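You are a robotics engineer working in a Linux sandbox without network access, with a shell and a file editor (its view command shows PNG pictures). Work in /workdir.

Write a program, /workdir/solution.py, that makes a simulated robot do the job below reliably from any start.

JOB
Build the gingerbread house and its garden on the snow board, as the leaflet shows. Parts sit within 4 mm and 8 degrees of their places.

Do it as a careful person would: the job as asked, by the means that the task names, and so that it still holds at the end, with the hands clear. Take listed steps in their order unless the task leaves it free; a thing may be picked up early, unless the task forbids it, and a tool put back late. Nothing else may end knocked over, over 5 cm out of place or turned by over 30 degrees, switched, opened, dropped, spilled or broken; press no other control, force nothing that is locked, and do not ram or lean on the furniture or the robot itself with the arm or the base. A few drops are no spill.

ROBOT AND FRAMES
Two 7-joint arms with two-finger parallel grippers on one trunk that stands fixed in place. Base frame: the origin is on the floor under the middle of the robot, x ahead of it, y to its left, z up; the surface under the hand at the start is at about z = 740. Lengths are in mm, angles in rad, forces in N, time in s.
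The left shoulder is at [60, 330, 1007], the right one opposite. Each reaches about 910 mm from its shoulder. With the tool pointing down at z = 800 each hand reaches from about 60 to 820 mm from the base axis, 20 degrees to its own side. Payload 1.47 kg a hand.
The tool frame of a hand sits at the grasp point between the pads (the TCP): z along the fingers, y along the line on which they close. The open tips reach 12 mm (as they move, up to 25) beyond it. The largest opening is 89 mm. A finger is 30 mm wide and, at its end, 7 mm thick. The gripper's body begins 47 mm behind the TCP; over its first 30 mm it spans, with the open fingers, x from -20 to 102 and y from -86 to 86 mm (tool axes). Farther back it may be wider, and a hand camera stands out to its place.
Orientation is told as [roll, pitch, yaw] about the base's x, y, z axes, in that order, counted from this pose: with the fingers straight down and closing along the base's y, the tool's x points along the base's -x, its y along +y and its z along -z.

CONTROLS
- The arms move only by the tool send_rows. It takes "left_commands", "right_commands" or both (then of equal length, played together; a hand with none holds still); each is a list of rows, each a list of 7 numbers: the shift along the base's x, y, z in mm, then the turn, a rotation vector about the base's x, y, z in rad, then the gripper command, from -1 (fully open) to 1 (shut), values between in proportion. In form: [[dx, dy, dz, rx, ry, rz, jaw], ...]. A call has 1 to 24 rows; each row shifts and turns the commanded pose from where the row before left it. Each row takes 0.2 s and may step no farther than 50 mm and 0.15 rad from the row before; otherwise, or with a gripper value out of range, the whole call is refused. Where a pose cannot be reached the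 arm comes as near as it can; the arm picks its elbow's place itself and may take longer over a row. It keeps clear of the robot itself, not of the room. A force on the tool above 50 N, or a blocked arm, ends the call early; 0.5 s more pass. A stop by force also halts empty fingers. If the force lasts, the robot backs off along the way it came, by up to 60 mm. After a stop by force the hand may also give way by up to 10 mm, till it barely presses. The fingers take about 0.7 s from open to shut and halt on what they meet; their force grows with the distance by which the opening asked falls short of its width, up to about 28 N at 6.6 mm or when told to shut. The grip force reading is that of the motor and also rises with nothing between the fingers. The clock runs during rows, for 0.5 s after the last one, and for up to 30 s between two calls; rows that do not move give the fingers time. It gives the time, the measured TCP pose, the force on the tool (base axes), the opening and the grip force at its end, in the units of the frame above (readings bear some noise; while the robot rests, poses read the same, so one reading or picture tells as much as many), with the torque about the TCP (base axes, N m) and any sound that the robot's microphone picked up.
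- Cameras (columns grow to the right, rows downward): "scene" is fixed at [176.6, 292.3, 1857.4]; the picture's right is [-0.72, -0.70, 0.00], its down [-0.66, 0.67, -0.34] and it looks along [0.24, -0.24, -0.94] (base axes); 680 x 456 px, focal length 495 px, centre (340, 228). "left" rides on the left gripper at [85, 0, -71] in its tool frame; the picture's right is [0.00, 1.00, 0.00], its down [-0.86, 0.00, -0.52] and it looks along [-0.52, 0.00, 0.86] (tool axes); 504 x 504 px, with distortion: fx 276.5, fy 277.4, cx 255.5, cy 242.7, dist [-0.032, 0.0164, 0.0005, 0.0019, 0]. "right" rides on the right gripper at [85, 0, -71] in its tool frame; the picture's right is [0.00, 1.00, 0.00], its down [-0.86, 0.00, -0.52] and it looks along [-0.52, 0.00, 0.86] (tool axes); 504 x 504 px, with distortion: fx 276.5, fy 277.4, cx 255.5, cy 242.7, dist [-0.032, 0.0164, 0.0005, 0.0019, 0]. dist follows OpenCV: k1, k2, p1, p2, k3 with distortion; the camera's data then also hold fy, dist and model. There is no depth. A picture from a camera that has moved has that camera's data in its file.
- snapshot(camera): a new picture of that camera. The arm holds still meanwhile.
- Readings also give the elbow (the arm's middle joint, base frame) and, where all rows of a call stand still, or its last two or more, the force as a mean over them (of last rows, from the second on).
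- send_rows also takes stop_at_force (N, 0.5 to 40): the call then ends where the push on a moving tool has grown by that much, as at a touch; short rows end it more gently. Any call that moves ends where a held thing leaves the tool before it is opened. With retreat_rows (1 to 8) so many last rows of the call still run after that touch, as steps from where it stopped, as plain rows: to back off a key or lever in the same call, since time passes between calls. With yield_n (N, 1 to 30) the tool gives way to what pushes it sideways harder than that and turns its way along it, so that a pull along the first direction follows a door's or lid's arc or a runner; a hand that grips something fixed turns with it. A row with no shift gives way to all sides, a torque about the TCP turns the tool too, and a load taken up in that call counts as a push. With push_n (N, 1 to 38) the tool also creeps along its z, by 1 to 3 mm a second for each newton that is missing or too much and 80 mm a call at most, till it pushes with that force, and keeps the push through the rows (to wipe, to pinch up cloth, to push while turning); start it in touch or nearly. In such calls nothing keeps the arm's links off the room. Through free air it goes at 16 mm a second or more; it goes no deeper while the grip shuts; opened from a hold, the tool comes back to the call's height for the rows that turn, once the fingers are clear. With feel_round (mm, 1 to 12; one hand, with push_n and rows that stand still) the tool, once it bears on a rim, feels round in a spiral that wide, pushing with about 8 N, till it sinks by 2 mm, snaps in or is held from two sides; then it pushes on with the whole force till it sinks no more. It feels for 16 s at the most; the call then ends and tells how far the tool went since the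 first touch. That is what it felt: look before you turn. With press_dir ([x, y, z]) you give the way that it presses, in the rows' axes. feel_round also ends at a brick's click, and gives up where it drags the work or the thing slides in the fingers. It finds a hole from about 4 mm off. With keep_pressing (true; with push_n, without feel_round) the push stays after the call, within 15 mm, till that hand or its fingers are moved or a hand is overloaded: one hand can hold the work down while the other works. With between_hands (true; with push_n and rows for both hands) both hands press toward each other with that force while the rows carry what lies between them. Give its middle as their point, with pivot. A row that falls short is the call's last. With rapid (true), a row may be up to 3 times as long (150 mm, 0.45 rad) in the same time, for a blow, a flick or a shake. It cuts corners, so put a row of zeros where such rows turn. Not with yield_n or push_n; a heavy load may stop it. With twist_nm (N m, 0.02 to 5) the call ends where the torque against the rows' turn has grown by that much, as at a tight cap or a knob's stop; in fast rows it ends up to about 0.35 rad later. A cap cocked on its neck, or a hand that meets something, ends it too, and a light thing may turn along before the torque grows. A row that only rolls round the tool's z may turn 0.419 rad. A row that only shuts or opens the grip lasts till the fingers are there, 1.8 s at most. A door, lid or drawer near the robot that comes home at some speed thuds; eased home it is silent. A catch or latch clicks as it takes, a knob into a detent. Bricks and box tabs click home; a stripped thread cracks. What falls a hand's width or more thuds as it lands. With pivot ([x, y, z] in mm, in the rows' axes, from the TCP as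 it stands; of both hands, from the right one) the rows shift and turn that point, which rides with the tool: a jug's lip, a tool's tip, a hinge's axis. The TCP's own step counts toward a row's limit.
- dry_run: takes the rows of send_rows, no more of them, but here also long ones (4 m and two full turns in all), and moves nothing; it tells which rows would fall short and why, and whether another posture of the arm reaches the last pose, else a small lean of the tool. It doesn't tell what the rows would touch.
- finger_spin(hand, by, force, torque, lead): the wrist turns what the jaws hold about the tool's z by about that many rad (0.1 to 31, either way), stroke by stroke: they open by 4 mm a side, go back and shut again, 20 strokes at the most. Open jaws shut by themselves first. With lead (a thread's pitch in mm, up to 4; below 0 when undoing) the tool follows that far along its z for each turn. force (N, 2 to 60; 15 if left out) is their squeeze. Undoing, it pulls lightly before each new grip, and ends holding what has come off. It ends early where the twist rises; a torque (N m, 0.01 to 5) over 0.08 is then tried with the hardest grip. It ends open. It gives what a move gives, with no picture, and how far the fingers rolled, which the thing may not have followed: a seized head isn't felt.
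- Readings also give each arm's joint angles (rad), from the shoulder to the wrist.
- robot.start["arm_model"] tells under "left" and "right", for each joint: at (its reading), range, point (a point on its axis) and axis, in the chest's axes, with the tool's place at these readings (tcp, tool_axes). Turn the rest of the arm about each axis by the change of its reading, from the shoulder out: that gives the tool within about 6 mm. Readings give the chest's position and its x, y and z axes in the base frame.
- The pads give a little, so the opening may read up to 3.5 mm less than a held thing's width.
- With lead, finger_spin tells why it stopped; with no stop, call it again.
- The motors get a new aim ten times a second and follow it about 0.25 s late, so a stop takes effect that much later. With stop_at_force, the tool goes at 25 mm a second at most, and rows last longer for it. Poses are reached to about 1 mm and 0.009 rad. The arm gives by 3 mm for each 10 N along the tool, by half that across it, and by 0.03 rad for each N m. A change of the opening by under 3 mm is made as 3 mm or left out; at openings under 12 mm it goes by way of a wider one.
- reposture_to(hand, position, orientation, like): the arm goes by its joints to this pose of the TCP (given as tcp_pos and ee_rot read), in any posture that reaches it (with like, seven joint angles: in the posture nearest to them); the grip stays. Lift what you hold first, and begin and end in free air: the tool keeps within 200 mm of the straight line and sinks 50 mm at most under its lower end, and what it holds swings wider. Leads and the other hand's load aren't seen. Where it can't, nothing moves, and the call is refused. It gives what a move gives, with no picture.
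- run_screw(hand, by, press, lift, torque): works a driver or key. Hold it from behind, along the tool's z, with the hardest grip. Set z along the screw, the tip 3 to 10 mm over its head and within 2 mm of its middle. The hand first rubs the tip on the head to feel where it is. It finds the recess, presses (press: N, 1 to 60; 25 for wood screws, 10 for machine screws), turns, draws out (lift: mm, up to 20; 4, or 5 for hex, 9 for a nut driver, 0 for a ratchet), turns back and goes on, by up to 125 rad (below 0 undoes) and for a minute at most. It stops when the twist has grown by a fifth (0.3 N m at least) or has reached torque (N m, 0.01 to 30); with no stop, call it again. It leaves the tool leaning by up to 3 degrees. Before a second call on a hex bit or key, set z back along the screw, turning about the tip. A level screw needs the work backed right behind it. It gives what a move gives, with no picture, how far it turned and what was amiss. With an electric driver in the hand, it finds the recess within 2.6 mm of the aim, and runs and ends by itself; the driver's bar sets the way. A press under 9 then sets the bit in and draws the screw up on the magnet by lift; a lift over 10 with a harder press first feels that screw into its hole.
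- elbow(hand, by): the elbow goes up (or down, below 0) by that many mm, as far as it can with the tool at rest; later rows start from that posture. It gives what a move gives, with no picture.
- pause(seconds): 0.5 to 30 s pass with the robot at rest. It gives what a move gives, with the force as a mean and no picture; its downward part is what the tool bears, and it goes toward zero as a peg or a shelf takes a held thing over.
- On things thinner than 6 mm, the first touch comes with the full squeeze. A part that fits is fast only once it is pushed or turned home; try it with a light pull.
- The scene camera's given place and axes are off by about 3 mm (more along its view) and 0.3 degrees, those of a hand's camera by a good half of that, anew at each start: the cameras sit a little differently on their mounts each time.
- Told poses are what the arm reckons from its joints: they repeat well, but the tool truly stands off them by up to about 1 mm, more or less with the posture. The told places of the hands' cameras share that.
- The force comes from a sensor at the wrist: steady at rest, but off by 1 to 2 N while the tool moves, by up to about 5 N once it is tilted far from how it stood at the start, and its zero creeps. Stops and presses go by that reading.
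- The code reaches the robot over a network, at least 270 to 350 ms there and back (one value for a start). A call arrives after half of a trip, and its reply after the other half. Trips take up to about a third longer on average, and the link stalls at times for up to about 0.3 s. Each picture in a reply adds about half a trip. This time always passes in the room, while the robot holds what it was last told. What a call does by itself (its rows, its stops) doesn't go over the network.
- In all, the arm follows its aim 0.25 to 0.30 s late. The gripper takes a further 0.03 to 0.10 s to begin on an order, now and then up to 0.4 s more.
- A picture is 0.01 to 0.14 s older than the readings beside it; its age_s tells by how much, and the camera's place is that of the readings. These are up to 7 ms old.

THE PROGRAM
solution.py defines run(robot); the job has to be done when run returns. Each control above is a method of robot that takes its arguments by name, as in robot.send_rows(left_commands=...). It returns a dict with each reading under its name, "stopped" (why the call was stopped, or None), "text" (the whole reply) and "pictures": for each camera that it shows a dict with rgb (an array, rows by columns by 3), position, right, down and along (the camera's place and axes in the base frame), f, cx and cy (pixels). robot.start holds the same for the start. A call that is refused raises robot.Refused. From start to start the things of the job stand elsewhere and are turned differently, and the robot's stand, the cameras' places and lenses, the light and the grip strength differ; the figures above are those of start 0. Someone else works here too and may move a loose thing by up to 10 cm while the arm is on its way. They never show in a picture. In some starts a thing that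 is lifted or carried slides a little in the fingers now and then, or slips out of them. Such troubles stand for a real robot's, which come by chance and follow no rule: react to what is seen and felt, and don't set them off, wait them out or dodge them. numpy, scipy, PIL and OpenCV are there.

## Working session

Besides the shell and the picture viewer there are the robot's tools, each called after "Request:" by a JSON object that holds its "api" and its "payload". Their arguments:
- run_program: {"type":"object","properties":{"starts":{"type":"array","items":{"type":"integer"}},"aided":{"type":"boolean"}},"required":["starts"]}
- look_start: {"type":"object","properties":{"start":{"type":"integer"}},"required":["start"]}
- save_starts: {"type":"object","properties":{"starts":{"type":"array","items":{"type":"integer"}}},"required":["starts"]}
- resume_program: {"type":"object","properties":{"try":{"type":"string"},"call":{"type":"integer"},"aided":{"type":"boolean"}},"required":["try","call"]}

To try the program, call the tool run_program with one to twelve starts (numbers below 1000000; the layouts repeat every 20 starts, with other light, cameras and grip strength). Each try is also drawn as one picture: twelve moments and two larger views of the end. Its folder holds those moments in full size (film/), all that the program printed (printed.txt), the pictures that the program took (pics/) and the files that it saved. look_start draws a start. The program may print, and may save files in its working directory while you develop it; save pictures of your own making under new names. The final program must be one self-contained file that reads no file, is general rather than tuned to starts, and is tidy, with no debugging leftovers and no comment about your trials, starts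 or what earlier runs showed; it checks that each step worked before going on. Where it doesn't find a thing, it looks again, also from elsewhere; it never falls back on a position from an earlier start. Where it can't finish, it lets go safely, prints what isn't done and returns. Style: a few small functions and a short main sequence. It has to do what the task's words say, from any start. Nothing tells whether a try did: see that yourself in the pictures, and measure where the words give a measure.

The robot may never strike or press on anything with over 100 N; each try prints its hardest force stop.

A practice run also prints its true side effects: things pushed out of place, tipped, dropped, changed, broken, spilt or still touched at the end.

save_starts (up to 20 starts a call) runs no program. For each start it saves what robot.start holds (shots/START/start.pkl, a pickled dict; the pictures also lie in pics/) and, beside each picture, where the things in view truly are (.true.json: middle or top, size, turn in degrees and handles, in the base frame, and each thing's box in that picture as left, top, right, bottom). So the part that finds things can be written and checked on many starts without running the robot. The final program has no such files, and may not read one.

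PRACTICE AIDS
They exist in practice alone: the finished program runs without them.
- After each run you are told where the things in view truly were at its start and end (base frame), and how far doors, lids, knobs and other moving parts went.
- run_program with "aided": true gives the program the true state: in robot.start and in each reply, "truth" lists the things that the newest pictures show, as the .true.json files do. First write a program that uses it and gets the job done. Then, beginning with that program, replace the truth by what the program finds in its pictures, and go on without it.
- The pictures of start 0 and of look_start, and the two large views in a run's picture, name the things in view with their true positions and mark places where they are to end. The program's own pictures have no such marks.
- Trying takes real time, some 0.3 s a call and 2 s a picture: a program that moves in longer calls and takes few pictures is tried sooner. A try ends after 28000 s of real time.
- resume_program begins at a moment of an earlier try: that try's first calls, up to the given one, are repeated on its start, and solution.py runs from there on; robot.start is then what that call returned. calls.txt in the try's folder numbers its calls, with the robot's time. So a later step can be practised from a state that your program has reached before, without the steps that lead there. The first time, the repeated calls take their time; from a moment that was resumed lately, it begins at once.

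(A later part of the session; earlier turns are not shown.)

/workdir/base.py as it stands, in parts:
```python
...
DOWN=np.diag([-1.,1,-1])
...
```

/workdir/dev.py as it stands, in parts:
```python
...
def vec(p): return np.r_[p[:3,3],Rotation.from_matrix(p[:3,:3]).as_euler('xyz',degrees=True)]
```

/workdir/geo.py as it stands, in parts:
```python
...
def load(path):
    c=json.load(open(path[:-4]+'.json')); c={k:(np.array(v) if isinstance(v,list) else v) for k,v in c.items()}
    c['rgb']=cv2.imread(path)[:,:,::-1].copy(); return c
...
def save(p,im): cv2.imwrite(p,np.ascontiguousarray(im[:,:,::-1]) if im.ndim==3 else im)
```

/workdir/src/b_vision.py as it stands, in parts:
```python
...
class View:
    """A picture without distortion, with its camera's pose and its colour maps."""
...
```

```bash
cd /workdir && cat src/b_vision.py && cat dev.py && cat t1.py
```

```text
# ---------------------------------------------------------------- pictures

HUES = {"blue": (-0.17, 0.09), "neutral": (0.02, -0.03), "ginger": (0.47, -0.47), "wood": (0.22, -0.47),
        "green": (-0.45, -0.7), "red": (0.9, -0.12), "yellow": (0.1, -0.92), "pink": (0.3, 0.05)}


def ramp(value, low, high):
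    return np.clip((value - low) / (high - low), 0, 1)


def colour_maps(rgb):
    """For each material, how much each pixel looks like it (0 to 1)."""
    smooth = cv2.GaussianBlur(rgb, (0, 0), 0.7) + 6
    red, blue = (np.log(smooth[..., i] / smooth[..., 1]) for i in (0, 2))
    gaps = np.array([np.hypot(red - r, blue - b) for r, b in HUES.values()])
    odds = np.exp((gaps.min(0) - gaps) / 0.035)
    value, pale = smooth.max(2), smooth.min(2)
    maps = dict(zip(HUES, odds / odds.sum(0) * ramp(value, 25, 45)))
    maps["white"] = maps["neutral"] * ramp(value, 85, 125)
    maps["black"] = ramp(value, 85, 50) * ramp(np.abs(red - blue), 0.35, 0.2)
    maps["snow"] = maps["white"] * ramp(pale / cv2.dilate(pale, np.ones((11, 11))), 0.65, 0.87)
    maps["striped"] = maps["white"] + maps["red"] + maps["pink"]
    maps["chocolate"] = ramp(red, 0.12, 0.22) * ramp(value, 135, 105) * ramp(red + blue, -0.2, -0.08)
    maps["baked"] = maps["ginger"] + maps["wood"]
    return {name: m.astype(np.float32) for name, m in maps.items()}


def sample(image, uv):
    """The image's values at pixel places; 0 outside of it."""
    flat = np.asarray(uv, np.float32).reshape(len(uv), -1, 2)
    values = cv2.remap(image, flat[..., 0], flat[..., 1], cv2.INTER_LINEAR)
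    return values.reshape(np.shape(uv)[:-1] + image.shape[2:])


class View:
    """A picture without distortion, with its camera's pose and its colour maps."""

    def __init__(self, picture, mount=at()):
        f = picture["f"]
        self.lens = np.array([[f, 0, picture["cx"]], [0, picture.get("fy", f), picture["cy"]], [0, 0, 1]])
        rgb = np.asarray(picture["rgb"], np.float32)
        grid = cv2.initUndistortRectifyMap(self.lens, np.array(picture.get("dist", [0.0] * 5), float), None,
                                           self.lens, rgb.shape[1::-1], cv2.CV_32FC1)
        self.rgb = cv2.remap(rgb, *grid, cv2.INTER_CUBIC, borderMode=cv2.BORDER_REPLICATE).clip(0, 255)
        self.maps = colour_maps(self.rgb)
        axes = np.array([picture["right"], picture["down"], picture["along"]]).T
        self.pose = from_vector(np.r_[picture["position"], Rotation.from_matrix(axes).as_rotvec()]) @ mount

    def project(self, points):
        seen = carry(inv(self.pose), points) @ self.lens.T
        return seen[..., :2] / np.maximum(seen[..., 2:], 1.0)

    def cover(self, things, scale=1):
        """A mask of the pixels that the (solid, pose) pairs fill."""
        mask = np.zeros(np.array(self.rgb.shape[:2]) * scale, np.uint8)
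        for solid, pose in things:
            to_camera = inv(self.pose) @ pose
            for face in solid.faces:
                rings = [carry(to_camera, ring) @ self.lens.T for ring in face]
                if rings[0][:, 2].min() > 5:
                    corners = [((r[:, :2] / r[:, 2:] + 0.5) * scale - 0.5) * 16 for r in rings]
                    cv2.fillPoly(mask, [c.round().astype(np.int32) for c in corners], 1, shift=4)
        return mask


def outline(view, solid, pose, hidden):
    """The model's edge points on its visible outline, their pixels and outward normals."""
    world = carry(pose, solid.points)
    uv = view.project(world)
    along = view.project(world + 0.5 * solid.tangents @ pose[:3, :3].T) - uv
    length = np.linalg.norm(along, axis=1, keepdims=True) + 1e-9
    normals = along[:, ::-1] * [1, -1] / length
    filled = view.cover([(solid, pose)], 3).astype(np.float32)
    side = [sample(filled, (uv + s * normals) * 3 + 1) for s in (-0.9, 0.9)]
    inside = (uv > 8).all(1) & (uv < np.array(view.rgb.shape[1::-1]) - 9).all(1)
    keep = inside & (np.abs(side[0] - side[1]) > 0.8) & (length[:, 0] > 0.05) & (sample(hidden, uv) == 0)
    return solid.points[keep], uv[keep], (normals * np.sign(side[0] - side[1])[:, None])[keep]


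def edge_offsets(view, colour, uv, normals, reach):
    """How far along each normal the colour ends, and whether it clearly does."""
    steps = np.arange(-reach - 3, reach + 3.1, 0.5)
    line = uv[:, None] + normals[:, None] * steps[:, None]
    kernel = np.array([[1, 1, 1, 1, 1, 0, 0, 0, -1, -1, -1, -1, -1]], np.float32) / 5
    drop = cv2.filter2D(sample(view.maps[colour], line), -1, kernel)[:, 6:-6]
    best = np.argmax(drop - 0.25 * np.abs(steps[6:-6]) / reach, axis=1)
    offsets, span = steps[6:-6][best], np.arange(-2.5, 2.6, 0.5)
    clear = drop[np.arange(len(uv)), best] > 0.4
    for _ in range(2):
        rgb = sample(view.rgb, uv[:, None] + normals[:, None] * (offsets[:, None] + span)[..., None])
        contrast = rgb[:, 0] - rgb[:, -1]
        share = ((rgb - rgb[:, -1:]) * contrast[:, None]).sum(2) / ((contrast ** 2).sum(1)[:, None] + 1)
        offsets = offsets + np.clip((share[:, 1:-1].sum(1) + 0.5) * 0.5 - 2.5, -1, 1)
    return offsets, clear & (np.linalg.norm(contrast, axis=1) > 12)


def fit(views, solid, pose, slack, reach=8, hidden_by=(), frame=None):
    """Fits a solid's outline to pictures.

    slack holds how far the pose may be off along (mm) and about (degrees) the axes of frame.
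    Gives the pose, and the share of the outline that the pictures confirm.
    """
    frame = pose if frame is None else frame
    local = inv(frame) @ pose
    slack = np.r_[slack[:3], np.radians(slack[3:]), 0.3] + 1e-9
    hidden = [cv2.dilate(v.cover(hidden_by), np.ones((7, 7))).astype(np.float32) for v in views]
    state, share = np.zeros(7), 0.0
    for span in (reach, reach, max(3, reach // 2), 3, 2):
        pose, rows, offsets, total = frame @ from_vector(state[:6]) @ local, [], [], 0
        for view, mask in zip(views, hidden):
            points, uv, normals = outline(view, solid, pose, mask)
            if len(points):
                found, clear = edge_offsets(view, solid.colour, uv, normals, span)
                moved = [view.project(carry(frame @ from_vector(state[:6] + d) @ local, points))
                         for d in np.eye(6) * 1e-4]
                slopes = [((m - uv) * normals).sum(1) / 1e-4 for m in moved]
                rows.append(np.c_[np.transpose(slopes), np.ones(len(uv))][clear])
                offsets.append(found[clear] - state[6])
                total += len(points)
        if sum(map(len, offsets)) < 8:
            return pose, 0.0
        rows, offsets, step = np.vstack(rows) * slack, np.concatenate(offsets), np.zeros(7)
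        for width in np.geomspace(span, max(0.35, span / 8), 8):
            weights = 4 / width ** 2 / (1 + ((offsets - rows @ step) / width) ** 2) ** 2 * NOISE
            step = np.linalg.solve(rows.T * weights @ rows + np.eye(7), rows.T * weights @ offsets - state / slack)
        state += step * slack
        share = (np.abs(offsets - rows @ step) < 1).sum() / total
    fit.state, fit.total = state, total
    return frame @ from_vector(state[:6]) @ local, share
NOISE = 0.1
import glob,json,os,pickle,sys,time
import numpy as np, cv2
np.set_printoptions(precision=2,suppress=True,linewidth=170)
exec('\n'.join(open(f).read() for f in sorted(glob.glob('/workdir/src/*.py'))))
from geo import load,save
def overlay(view,things,crop=None,k=2):
    im=cv2.resize((255*(view.rgb/255)**.8).astype(np.uint8),None,fx=k,fy=k,interpolation=cv2.INTER_CUBIC)
    z=np.zeros(view.rgb.shape[:2],np.float32)
    for solid,pose,*hid in things:
        h=cv2.dilate(view.cover(hid[0]),np.ones((7,7))).astype(np.float32) if hid else z
        p,uv,n=outline(view,solid,pose,h)
        if not len(p): continue
        o,c=edge_offsets(view,solid.colour,uv,n,2)
        for q,a,b in zip(uv,o,c):
            cv2.circle(im,tuple((((q+.5)*k-.5)*16).round().astype(int)),14,(0,255,0) if b and abs(a)<1 else (255,0,255),-1,cv2.LINE_AA,4)
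    if crop: im=im[crop[1]*k:crop[3]*k,crop[0]*k:crop[2]*k]
    return im[::-1,::-1].copy()
def tile(ims,cols,out='tmp/a.png'):
    ims=list(ims)
    while len(ims)%cols: ims.append(ims[0]*0)
    save(out,np.vstack([np.hstack(ims[i:i+cols]) for i in range(0,len(ims),cols)]))
def vec(p): return np.r_[p[:3,3],Rotation.from_matrix(p[:3,:3]).as_euler('xyz',degrees=True)]
from dev import *
ims=[]
for n in ('003','006','008','011','013'):
    v=View(load(f'runs/004_start0/pics/{n}_right.png')); t=time.time()
    p,s=fit([v],BOARD,at(415,99,760,yaw=-92),[3,3,3,.3,.3,2])
    print(n,vec(p),round(s,2),fit.state[6].round(2),fit.total,round(time.time()-t,2))
    # per-edge residuals in mm
    pts,uv,nr=outline(v,BOARD,p,np.zeros((504,504),np.float32)); o,c=edge_offsets(v,'snow',uv,nr,3)
    ray=np.c_[uv+nr*o[:,None],np.ones(len(uv))]@inv(v.lens).T; M=inv(p)@v.pose; d=ray@M[:3,:3].T; h=M[:3,3]-d*(M[2,3]/d[:,2])[:,None]
    out=[]
    for w,x,y,hh in [(*b,SLOT) for b in BOARD_SLOTS]+[(298,0,0,202)]:
        e=[]
        for ax,val in ((0,x-w/2),(0,x+w/2),(1,y-hh/2),(1,y+hh/2)):
            m=c&(abs(pts[:,ax]-val)<.01)&(abs(pts[:,0]-x)<=w/2+.1)&(abs(pts[:,1]-y)<=hh/2+.1)
            e.append(np.median(h[m,ax]) if m.sum()>1 else np.nan)
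        out.append('[x%.1f L%.1f y%.1f W%.2f]'%((e[0]+e[1])/2,e[1]-e[0],(e[2]+e[3])/2,e[3]-e[2]))
    for x in (-27,27):
        m=c&(np.hypot(pts[:,0]-x,pts[:,1]+80)<4)
        if m.sum()>5: cen=h[m].mean(0); out.append('(%.1f %.1f d%.2f)'%(*cen[:2],2*np.linalg.norm(h[m]-cen,axis=1).mean()))
    print('  ',' '.join(out))
    ims.append(overlay(v,[(BOARD,p)],(0,0,504,400),1))
tile(ims,3)
```

```bash
cd /workdir && cat base.py && cat kin.py && cat geo.py && cat sheet.py && ls runs && cat solution.py | tail -60
```

```text
import numpy as np
from scipy.spatial.transform import Rotation as Rot
DOWN=np.diag([-1.,1,-1])
def ori(roll=0,pitch=0,yaw=0): return Rot.from_euler('xyz',[roll,pitch,yaw]).as_matrix()@DOWN
class Arm:
    def __init__(s,robot,side):
        s.robot,s.side,s.jaw=robot,side,-1.; s.take(robot.start)
    def take(s,r):
        s.r=r; s.p=np.array(r[s.side+'_tcp_pos'],float); s.R=ori(*r[s.side+'_ee_rot'])
        s.f=np.array(r[s.side+'_contact_force']); s.w=r[s.side+'_gripper_width']
    def rows(s,rows,**kw):
        for i in range(0,len(rows),24):
            r=s.robot.send_rows(**{s.side+'_commands':[[float(v) for v in x] for x in rows[i:i+24]]},**kw); s.take(r)
            if r['stopped']: print('stopped',r['stopped']); break
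        return r
    def go(s,p,R=None,step=40,**kw):
        R=s.R if R is None else R
        d=np.array(p,float)-s.p; w=Rot.from_matrix(R@s.R.T).as_rotvec()
        n=int(max(1,np.ceil(np.linalg.norm(d)/step),np.ceil(np.linalg.norm(w)/.14)))
        r=s.rows([[*d/n,*w/n,s.jaw]]*n,**kw)
        e=np.linalg.norm(s.p-p); a=Rot.from_matrix(R@s.R.T).magnitude()
        if e>3 or a>.02: print(s.side,'go',np.round(p,1),'err %.1f %.3f'%(e,a),np.round(r[s.side+'_joint angles'],2))
        return r
    def snap(s): return s.robot.snapshot(camera=s.side)
    def view(s,target,R,dist):
        cam=np.array(target)-dist*(R@np.array([-.517,0,.856]))
        s.go(cam-R@np.array([85,0,-71.]),R); return s.snap()
def jaw_for(w): return float(np.interp(w,[0,7.9,22,44.8,66.8,88.7],[.975,.8,.5,0,-.5,-1]))
def grip(a,j):
    a.jaw=j; r=a.rows([[0,0,0,0,0,0,j]]); print('grip',j,a.w,r[a.side+'_gripper_force']); return r
def fine(a,p,R,n=2):
    for i in range(n):
        r=a.go(p,R)
    return r
import numpy as np
from scipy.spatial.transform import Rotation as Rot
def axis_turn(a,t):
    K=np.array([[0,-a[2],a[1]],[a[2],0,-a[0]],[-a[1],a[0],0]])
    return np.eye(3)+np.sin(t)*K+(1-np.cos(t))*K@K
class Chain:
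    def __init__(s,start,side):
        m=start['arm_model'][side]; C=np.array(start['chest axes']).T; o=np.array(start['chest position'])
        s.at=np.array(m['at']); s.lo,s.hi=np.array(m['range']).T
        s.pts=np.array(m['point'])@C.T+o; a=np.array(m['axis'])@C.T; s.axes=a/np.linalg.norm(a,axis=1)[:,None]
        s.tcp=C@m['tcp']+o; s.R=C@np.array(m['tool_axes']).T
    def fk(s,q):
        R,t=np.eye(3),np.zeros(3); P=[];A=[]
        for p,a,d in zip(s.pts,s.axes,q-s.at):
            P.append(R@p+t);A.append(R@a); r=axis_turn(a,d); t=t+R@(p-r@p); R=R@r
        return R@s.tcp+t,R@s.R,np.array(P),np.array(A)
import numpy as np, cv2, json, pickle
def load(path):
    c=json.load(open(path[:-4]+'.json')); c={k:(np.array(v) if isinstance(v,list) else v) for k,v in c.items()}
    c['rgb']=cv2.imread(path)[:,:,::-1].copy(); return c
def KD(c):
    K=np.array([[c['f'],0,c['cx']],[0,c.get('fy',c['f']),c['cy']],[0,0,1.]]); return K,np.array(c.get('dist',np.zeros(5)),float)
def Rm(c): 
    R=np.array([c['right'],c['down'],c['along']],float); u,_,v=np.linalg.svd(R); return u@v
def proj(c,P):
    P=np.asarray(P,float); q=(P.reshape(-1,3)-c['position'])@Rm(c).T
    K,D=KD(c); x=q[:,0]/q[:,2]; y=q[:,1]/q[:,2]; r2=x*x+y*y
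    k=1+D[0]*r2+D[1]*r2*r2
    xd=x*k+2*D[2]*x*y+D[3]*(r2+2*x*x); yd=y*k+D[2]*(r2+2*y*y)+2*D[3]*x*y
    return np.stack([K[0,0]*xd+K[0,2],K[1,1]*yd+K[1,2]],-1).reshape(P.shape[:-1]+(2,))
def rays(c,uv):
    K,D=KD(c); n=cv2.undistortPoints(np.asarray(uv,float).reshape(-1,1,2),K,D).reshape(-1,2)
    return np.c_[n,np.ones(len(n))]@Rm(c)
def hit(c,uv,z):
    d=rays(c,uv); return c['position']+d*((z-c['position'][2])/d[:,2])[:,None]
def rect(c,o,ex,ey,xr,yr,s):
    xs=np.arange(xr[0],xr[1],1/s); ys=np.arange(yr[1],yr[0],-1/s)
    X,Y=np.meshgrid(xs,ys); P=np.array(o)+X[...,None]*np.array(ex)+Y[...,None]*np.array(ey)
    uv=proj(c,P).astype(np.float32)
    return cv2.remap(c['rgb'],uv[...,0],uv[...,1],cv2.INTER_CUBIC)
def grid(im,xr,yr,s,step=10):
    im=im.copy(); ov=im.copy()
    for x in range(int(np.ceil(xr[0]/step))*step,int(xr[1])+1,step):
        u=int(round((x-xr[0])*s)); cv2.line(ov,(u,0),(u,im.shape[0]),(0,255,255),1); cv2.putText(im,str(x),(u+1,10),0,.35,(255,255,0),1);cv2.putText(ov,str(x),(u+1,10),0,.35,(255,255,0),1)
    for y in range(int(np.ceil(yr[0]/step))*step,int(yr[1])+1,step):
        v=int(round((yr[1]-y)*s)); cv2.line(ov,(0,v),(im.shape[1],v),(0,255,255),1); cv2.putText(im,str(y),(1,v-1),0,.35,(255,255,0),1);cv2.putText(ov,str(y),(1,v-1),0,.35,(255,255,0),1)
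    return cv2.addWeighted(im,.75,ov,.25,0)
def save(p,im): cv2.imwrite(p,np.ascontiguousarray(im[:,:,::-1]) if im.ndim==3 else im)
import sys,glob
from geo import *
def sheet(d,sel=None,size=280,cols=6,out='tmp/a.png'):
    fs=sorted(f for f in glob.glob(d+'/pics/*.png') if 'scene' not in f and not f.split('/')[-1].startswith('000'))
    if sel: fs=[f for f in fs if sel(int(f.split('/')[-1].split('_')[0]))]
    ims=[]
    for f in fs:
        im=cv2.resize(cv2.imread(f)[::-1,::-1,::-1],(size,size),interpolation=cv2.INTER_AREA).copy()
        cv2.putText(im,f.split('/')[-1][:5],(5,20),0,.6,(255,0,0),2); ims.append(im)
    while len(ims)%cols: ims.append(ims[0]*0)
    save(out,np.vstack([np.hstack(ims[i:i+cols]) for i in range(0,len(ims),cols)]))
if __name__=='__main__':
    a=sys.argv
    lo,hi=(int(a[2]),int(a[3])) if len(a)>3 else (0,9999)
    sheet(a[1],lambda n:lo<=n<=hi,int(a[4]) if len(a)>4 else 280,int(a[5]) if len(a)>5 else 6)
002_start1
003_start0
004_start0
005_start0
006_start0
007_start0
008_start0
009_start0
010_start0
010_start5
import numpy as np
from scipy.spatial.transform import Rotation as Rot
DOWN=np.diag([-1.,1,-1])
def ori(roll=0,pitch=0,yaw=0): return Rot.from_euler('xyz',[roll,pitch,yaw]).as_matrix()@DOWN
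class Arm:
    def __init__(s,robot,side):
        s.robot,s.side,s.jaw=robot,side,-1.; s.take(robot.start)
    def take(s,r):
        s.r=r; s.p=np.array(r[s.side+'_tcp_pos'],float); s.R=ori(*r[s.side+'_ee_rot'])
        s.f=np.array(r[s.side+'_contact_force']); s.w=r[s.side+'_gripper_width']
    def rows(s,rows,**kw):
        for i in range(0,len(rows),24):
            r=s.robot.send_rows(**{s.side+'_commands':[[float(v) for v in x] for x in rows[i:i+24]]},**kw); s.take(r)
            if r['stopped']: print('stopped',r['stopped']); break
        return r
    def go(s,p,R=None,step=40,**kw):
        R=s.R if R is None else R
        d=np.array(p,float)-s.p; w=Rot.from_matrix(R@s.R.T).as_rotvec()
        n=int(max(1,np.ceil(np.linalg.norm(d)/step),np.ceil(np.linalg.norm(w)/.14)))
        r=s.rows([[*d/n,*w/n,s.jaw]]*n,**kw)
        e=np.linalg.norm(s.p-p); a=Rot.from_matrix(R@s.R.T).magnitude()
        if e>3 or a>.02: print(s.side,'go',np.round(p,1),'err %.1f %.3f'%(e,a),np.round(r[s.side+'_joint angles'],2))
        return r
    def snap(s): return s.robot.snapshot(camera=s.side)
    def view(s,target,R,dist):
        cam=np.array(target)-dist*(R@np.array([-.517,0,.856]))
        s.go(cam-R@np.array([85,0,-71.]),R); return s.snap()
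def jaw_for(w): return float(np.interp(w,[0,7.9,22,44.8,66.8,88.7],[.975,.8,.5,0,-.5,-1]))
def grip(a,j):
    a.jaw=j; r=a.rows([[0,0,0,0,0,0,j]]); print('grip',j,a.w,r[a.side+'_gripper_force']); return r
def fine(a,p,R,n=2):
    for i in range(n):
        r=a.go(p,R)
    return r
def run(robot):
    L,R=Arm(robot,'left'),Arm(robot,'right')
    T=lambda a,yaw=0: ori(0,a,yaw)
    Y=np.pi/2
    L.jaw=jaw_for(8)
    b=[t for t in robot.start['truth'] if 'board' in t['name']][0]['centre']
    R.go([400,-400,1050])
    L.go([b[0]+20,b[1],900],T(0,Y)); L.go([b[0]+20,b[1],800],T(0,Y))
    p0=np.array([b[0]+20,b[1],800.]); R0=T(0,Y); cmd=np.zeros(3)
    def show(tag,r):
        print(tag,'t',r['t'],'cmd',cmd.round(1),'dp',(L.p-p0).round(1),'rot',(Rot.from_matrix(L.R@R0.T).as_rotvec()*1000).round(0),'F',L.f,(r['stopped'] or '')[:30])
    def mv(d,still=0,n=1,**kw):
        nonlocal cmd
        cmd=cmd+np.array(d)
        r=L.rows([[*(np.array(d)/n),0,0,0,L.jaw]]*n+[[0,0,0,0,0,0,L.jaw]]*still,**kw); show(f'{d} n{n} s{still} {kw}',r)
    show('start',L.r)
    mv([0,0,0]); mv([0,0,0],5); L.take(robot.pause(seconds=2)); show('pause',L.r)
    for d in (.3,.3,.3,-.3,-.3,1,1,-1,-1,3,-3): mv([d,0,0])
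    for d in (.3,.3,-1,-1,3): mv([0,d,0],3)
    for d in (-1,-1,-3,5): mv([0,0,d])
    mv([0,0,-5],0,5); mv([0,0,5],3,5)
    for n,f in ((20,2),(10,2),(4,2),(20,1)):
        mv([0,0,-20],0,n,stop_at_force=f); L.take(robot.pause(seconds=.5)); show('pause',L.r)
        L.go(p0,R0); cmd=np.zeros(3); show('back',L.r)
    print(' \n'*1200)
```

View /workdir/start0/pics/000_scene.png

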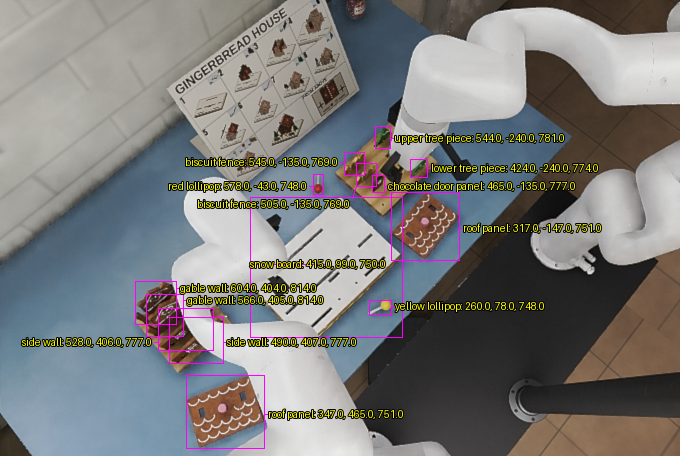

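```bash
cd /workdir && cat shots/0/pics/000_scene.true.json | head -c 5000; echo; cat survey.py; ls runs/00*/pics | head -150; python3 -c "
import pickle
s=pickle.load(open('shots/0/start.pkl','rb'));print(s.keys()); print(s['arm_model']['left']); print(s['text'][:1500])"
```

```text
{"time_s": 0.0, "things": [{"name": "snow board", "centre": [415.0, 99.0, 750.0], "size": [306.0, 210.0, 20.0], "yaw": -92.0, "tilt": 0, "foot_top_z": [740.0, 760.0], "box": [250, 197, 402, 337]}, {"name": "gable wall", "centre": [566.0, 405.0, 814.0], "size": [120.0, 7.0, 135.0], "yaw": -92.0, "tilt": 0, "foot_top_z": [747.0, 882.0], "box": [146, 294, 183, 336]}, {"name": "gable wall", "centre": [604.0, 404.0, 814.0], "size": [120.0, 7.0, 135.0], "yaw": -92.0, "tilt": 0, "foot_top_z": [747.0, 882.0], "box": [135, 281, 176, 324]}, {"name": "chocolate door panel", "centre": [465.0, -135.0, 777.0], "size": [32.0, 7.0, 60.0], "yaw": -90.0, "tilt": 0, "foot_top_z": [747.0, 807.0], "box": [372, 175, 384, 192]}, {"name": "lower tree piece", "centre": [424.0, -240.0, 774.0], "size": [58.0, 7.0, 55.0], "yaw": -90.0, "tilt": 0, "foot_top_z": [747.0, 802.0], "box": [410, 159, 427, 177]}, {"name": "lower tree piece", "centre": [464.0, -240.0, 774.0], "size": [58.0, 7.0, 55.0], "yaw": -90.0, "tilt": 0, "foot_top_z": [747.0, 802.0]}, {"name": "biscuit fence", "centre": [505.0, -135.0, 769.0], "size": [64.0, 7.0, 44.0], "yaw": -90.0, "tilt": 0, "foot_top_z": [747.0, 791.0], "box": [356, 163, 376, 186]}, {"name": "biscuit fence", "centre": [545.0, -135.0, 769.0], "size": [64.0, 7.0, 44.0], "yaw": -90.0, "tilt": 0, "foot_top_z": [747.0, 791.0], "box": [344, 152, 364, 175]}, {"name": "side wall", "centre": [490.0, 407.0, 777.0], "size": [124.0, 7.0, 60.0], "yaw": -92.0, "tilt": 0, "foot_top_z": [747.0, 807.0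], "box": [169, 317, 223, 363]}, {"name": "roof panel", "centre": [347.0, 465.0, 751.0], "size": [140.0, 100.0, 23.0], "yaw": -115.0, "tilt": 0, "foot_top_z": [740.0, 763.0], "box": [186, 375, 264, 448]}, {"name": "upper tree piece", "centre": [504.0, -240.0, 781.0], "size": [58.0, 7.0, 68.0], "yaw": -90.0, "tilt": 0, "foot_top_z": [747.0, 815.0]}, {"name": "side wall", "centre": [528.0, 406.0, 777.0], "size": [124.0, 7.0, 60.0], "yaw": -92.0, "tilt": 0, "foot_top_z": [747.0, 807.0], "box": [158, 308, 213, 350]}, {"name": "roof panel", "centre": [317.0, -147.0, 751.0], "size": [140.0, 100.0, 23.0], "yaw": -86.0, "tilt": 0, "foot_top_z": [740.0, 763.0], "box": [391, 192, 459, 260]}, {"name": "upper tree piece", "centre": [544.0, -240.0, 781.0], "size": [58.0, 7.0, 68.0], "yaw": -90.0, "tilt": 0, "foot_top_z": [747.0, 815.0], "box": [375, 126, 390, 148]}, {"name": "red lollipop", "centre": [578.0, -43.0, 748.0], "size": [23.0, 23.0, 55.0], "yaw": -138.0, "tilt": 78, "foot_top_z": [729.0, 767.0], "box": [313, 174, 323, 194]}, {"name": "yellow lollipop", "centre": [260.0, 78.0, 748.0], "size": [23.0, 23.0, 55.0], "yaw": -23.0, "tilt": 78, "foot_top_z": [729.0, 767.0], "box": [369, 300, 391, 315]}]}
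import json,pickle,numpy as np,cv2
for s in range(20):
    th={}
    for c in ['scene','left','right']:
        for t in json.load(open(f'shots/{s}/pics/000_{c}.true.json'))['things']:
            th[(t['name'],tuple(t['centre']))]=t
    st=pickle.load(open(f'shots/{s}/start.pkl','rb'))
    print('start',s,st['left_tcp_pos'],st['right_tcp_pos'],st['pictures']['scene']['position'],st['pictures']['scene']['f'],st['pictures']['left']['f'],st['pictures']['right']['f'],st['chest position'])
    by={}
    for (n,c),t in sorted(th.items()):
        by.setdefault(n,[]).append(f"({c[0]:.0f},{c[1]:.0f},{c[2]:.0f}|{t['yaw']:.0f})")
    print('   '+'; '.join(n.split()[0]+' '+''.join(v) for n,v in by.items()))
for k in range(0,20,6):
    ims=[pickle.load(open(f'shots/{s}/start.pkl','rb'))['pictures']['scene']['rgb'] for s in range(k,min(20,k+6))]
    while len(ims)<6: ims.append(ims[0]*0)
    m=np.vstack([np.hstack(ims[i:i+2]) for i in range(0,6,2)])
    cv2.imwrite(f'tmp/scenes{k}.png',m[:,:,::-1])
runs/002_start1/pics:
000_left.json
000_left.png
000_right.json
000_right.png
000_scene.json
000_scene.png

runs/003_start0/pics:
000_left.json
000_left.png
000_right.json
000_right.png
000_scene.json
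000_scene.png
003_right.json
003_right.png
006_right.json
006_right.png
008_right.json
008_right.png
010_right.json
010_right.png
013_right.json
013_right.png
015_right.json
015_right.png
018_right.json
018_right.png
020_right.json
020_right.png
023_right.json
023_right.png
025_right.json
025_right.png
027_right.json
027_right.png
030_right.json
030_right.png
032_right.json
032_right.png

runs/004_start0/pics:
000_left.json
000_left.png
000_right.json
000_right.png
000_scene.json
000_scene.png
003_right.json
003_right.png
006_right.json
006_right.png
008_right.json
008_right.png
011_right.json
011_right.png
013_right.json
013_right.png
016_right.json
016_right.png
018_right.json
018_right.png
020_right.json
020_right.png
023_right.json
023_right.png
025_right.json
025_right.png
028_right.json
028_right.png
030_right.json
030_right.png
033_right.json
033_right.png
035_right.json
035_right.png
039_right.json
039_right.png
043_right.json
043_right.png
045_right.json
045_right.png
049_left.json
049_left.png
051_left.json
051_left.png
054_left.json
054_left.png
056_left.json
056_left.png
059_left.json
059_left.png
063_left.json
063_left.png
067_left.json
067_left.png
069_left.json
069_left.png
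073_left.json
073_left.png
075_left.json
075_left.png
078_left.json
078_left.png
080_left.json
080_left.png
082_left.json
082_left.png

runs/005_start0/pics:
000_left.json
000_left.png
000_right.json
000_right.png
000_scene.json
000_scene.png
007_right.json
007_right.png
010_right.json
010_right.png
012_right.json
012_right.png
014_right.json
014_right.png
017_right.json
017_right.png
019_right.json
019_right.png
025_left.json
025_left.png
028_left.json
028_left.png
031_left.json
031_left.png
034_left.json
034_left.png
038_right.json
038_right.png
040_right.json
040_right.png
044_left.json
044_left.png
055_left.json
055_left.png
058_left.json
058_left.png
061_left.json
061_left.png
064_left.json
dict_keys(['stopped', 'text', 't', 'left_tcp_pos', 'left_ee_rot', 'left_contact_force', 'left_wrist_torque', 'left_gripper_width', 'left_gripper_force', 'left_joint angles', 'left_elbow', 'right_tcp_pos', 'right_ee_rot', 'right_contact_force', 'right_wrist_torque', 'right_gripper_width', 'right_gripper_force', 'right_joint angles', 'right_elbow', 'chest position', 'chest axes', 'pictures', 'arm_model'])
{'at': [0.66165, -0.21118, -0.38921, 2.13873, -0.08552, 1.20009, -2.82953], 'range': [[-3.05433, 3.05433], [-2.02458, 2.05949], [-3.05433, 3.05433], [-0.05236, 3.15905], [-3.05433, 3.05433], [-1.65806, 3.10669], [-3.05433, 3.05433]], 'point': [[60.0, 330.0, 0.0], [60.0, 330.0, 0.0], [11.6, 367.7, 286.5], [61.3, 354.3, 296.7], [393.8, 254.2, 244.5], [393.8, 254.2, 244.5], [466.1, 230.9, 147.5]], 'axis': [[0.0, 0.0, -1.0], [0.6145, 0.7889, 0.0], [0.1653, -0.1288, -0.9778], [0.2758, 0.9579, -0.0795], [-0.8872, 0.2855, 0.3624], [0.3064, 0.9519, 0.0002], [0.0001, -0.0002, 1.0]], 'slides': [False, False, False, False, False, False, False], 'tcp': [466.1, 231.0, -2.3], 'tool_axes': [[-1.0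, -0.0007, 0.0001], [-0.0007, 1.0, 0.0002], [-0.0001, 0.0002, -1.0]]}
t: 0.0
left_tcp_pos: [465.8, 231.3, 1004.8]
left_ee_rot: [0.0, 0.0, 0.001]
left_contact_force: [0.0, 0.0, 0.0]
left_wrist_torque: [0.0, 0.0, 0.0]
left_gripper_width: 88.7
left_gripper_force: 0.0
left_joint angles: [0.661, -0.211, -0.389, 2.138, -0.086, 1.201, -2.829]
left_elbow: [61.0, 354.1, 1304.2]
right_tcp_pos: [379.1, -98.2, 1065.7]
right_ee_rot: [0.0, 0.0, 0.002]
right_contact_force: [0.0, 0.0, 0.0]
right_wrist_torque: [0.0, 0.0, 0.0]
right_gripper_width: 88.7
right_gripper_force: 0.1
right_joint angles: [0.836, -0.293, -0.178, 2.053, -0.052, 1.377, -2.466]
right_elbow: [43.9, -361.9, 1302.0]
chest position: [-0.2, -0.0, 1007.0]
chest axes: [[1.0, 0.0004, 0.0], [-0.0004, 1.0, 0.0], [0.0, 0.0, 1.0]]
```

```bash
cd /workdir && python3 sheet.py runs/004_start0 0 99 300 6 && cp tmp/a.png tmp/s4.png && python3 sheet.py runs/003_start0 0 99 400 4 && cp tmp/a.png tmp/s3.png; ls tmp pics
```

```text
pics:

tmp:
a.png
b.png
c.png
l0.png
l1.png
l2.png
s3.png
s4.png
scenes0.png
scenes12.png
scenes18.png
scenes6.png
```

View /workdir/tmp/s4.png

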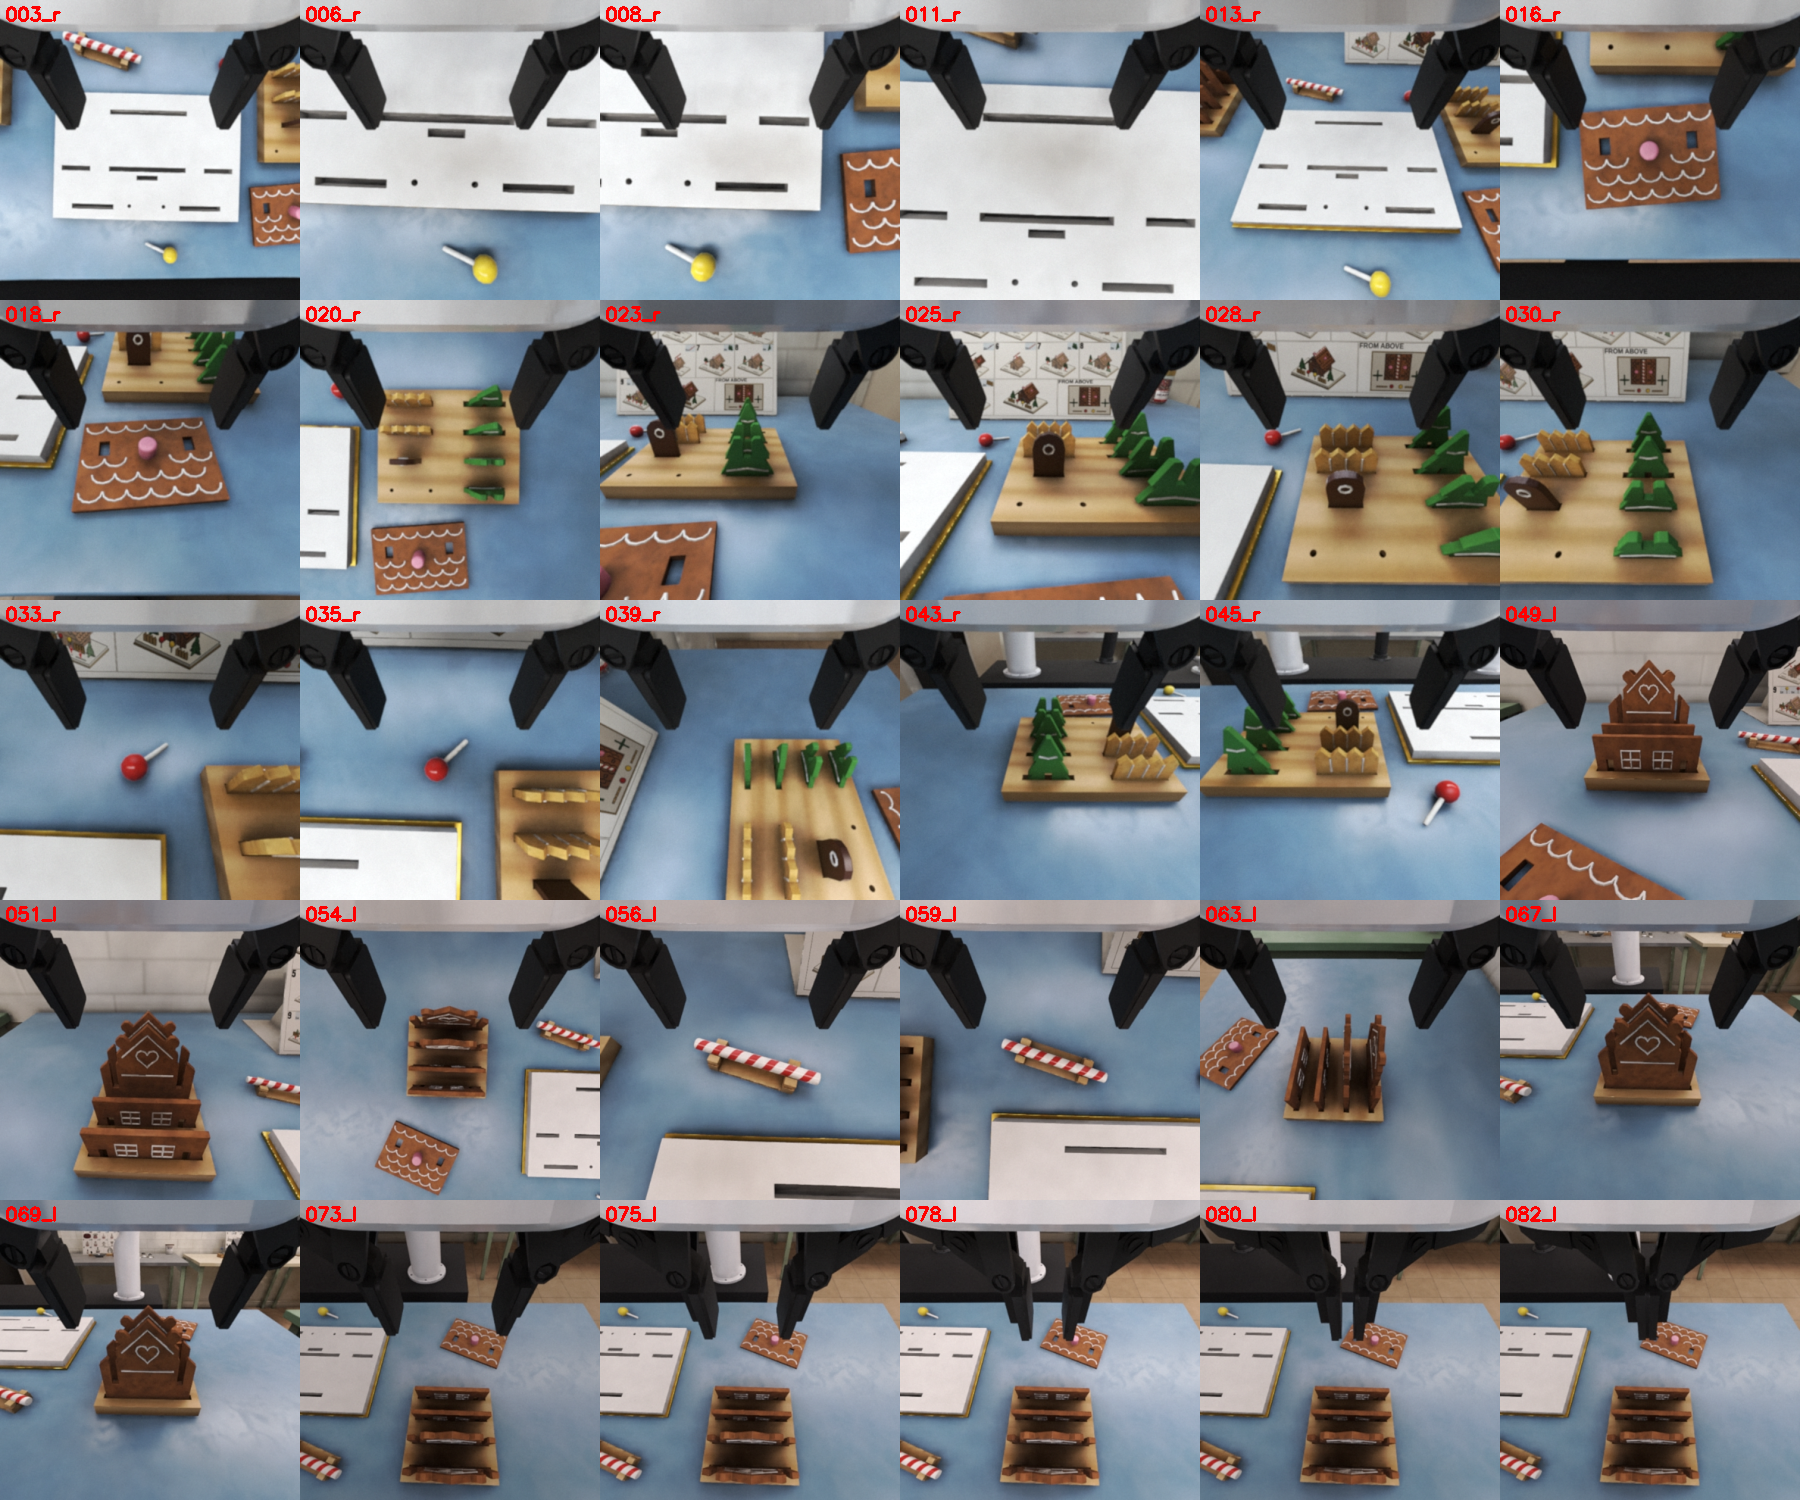

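View /workdir/tmp/s3.png

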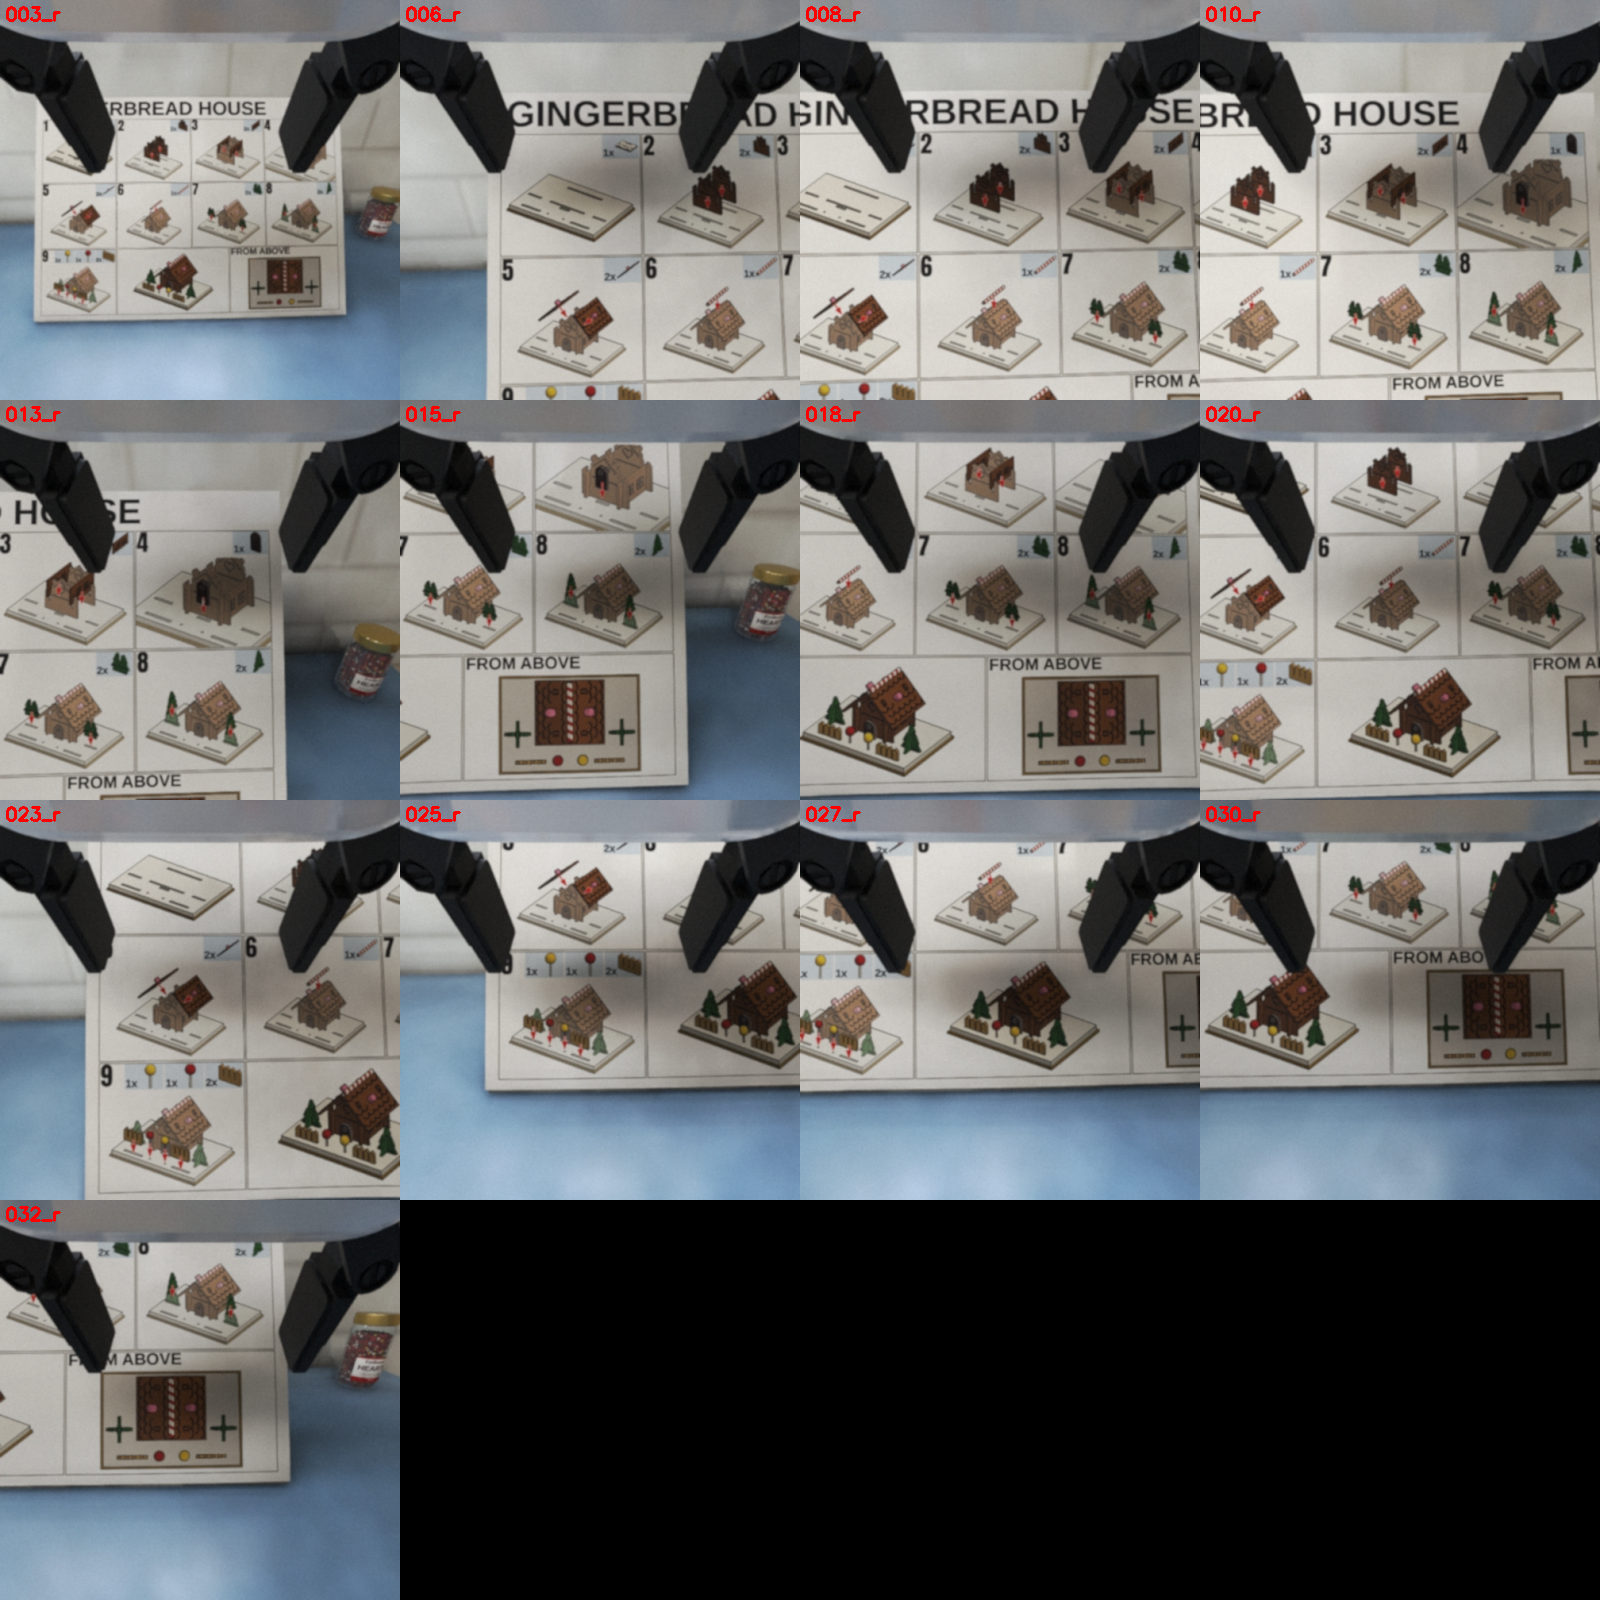

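```bash
cd /workdir && cat > t2.py <<'E'
from dev import *
# mean finger silhouette over the 40 start pictures, in nominal undistorted camera
K0=np.array([[276.5*2,0,504],[0,276.5*2,400],[0,0,1]])
acc=[];cams=[]
for s in range(20):
    st=pickle.load(open(f'shots/{s}/start.pkl','rb'))
    for side in ('left','right'):
        v=View(st['pictures'][side]); tool=at(*st[side+'_tcp_pos'],*np.degrees(st[side+'_ee_rot']))@DOWN
        cams.append(vec(inv(tool)@v.pose))
        H=K0@inv(v.lens); acc.append(cv2.warpPerspective(v.rgb,H,(1008,1008)))
print(np.mean(cams,0),np.std(cams,0))
print({k:v for k,v in st['pictures']['left'].items() if k!='rgb'})
m=np.mean(acc,0); im=(255*(m/255)**.5).astype(np.uint8)
v=View(load('runs/004_start0/pics/011_right.png'));a=cv2.warpPerspective(v.rgb,K0@inv(v.lens),(1008,1008)); a=(255*(a/255)**.45).astype(np.uint8)
save('tmp/a.png',np.vstack([im[440:960],a[440:960]]))
E
python3 t2.py
```

```text
[ 84.95   0.17 -70.74 -31.13  -0.03  90.  ] [0.8  0.64 0.34 0.06 0.04 0.07]
{'position': array([ 371.8,   63.2, 1066.5]), 'right': array([-0.,  1., -0.]), 'down': array([0.85, 0.  , 0.52]), 'along': array([ 0.52, -0.  , -0.85]), 'f': 276.5, 'cx': 255.5, 'cy': 242.7, 'fy': 277.4, 'dist': array([-0.03,  0.02,  0.  ,  0.  ,  0.  ]), 'model': 'radial', 'age_s': 0.018}
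```

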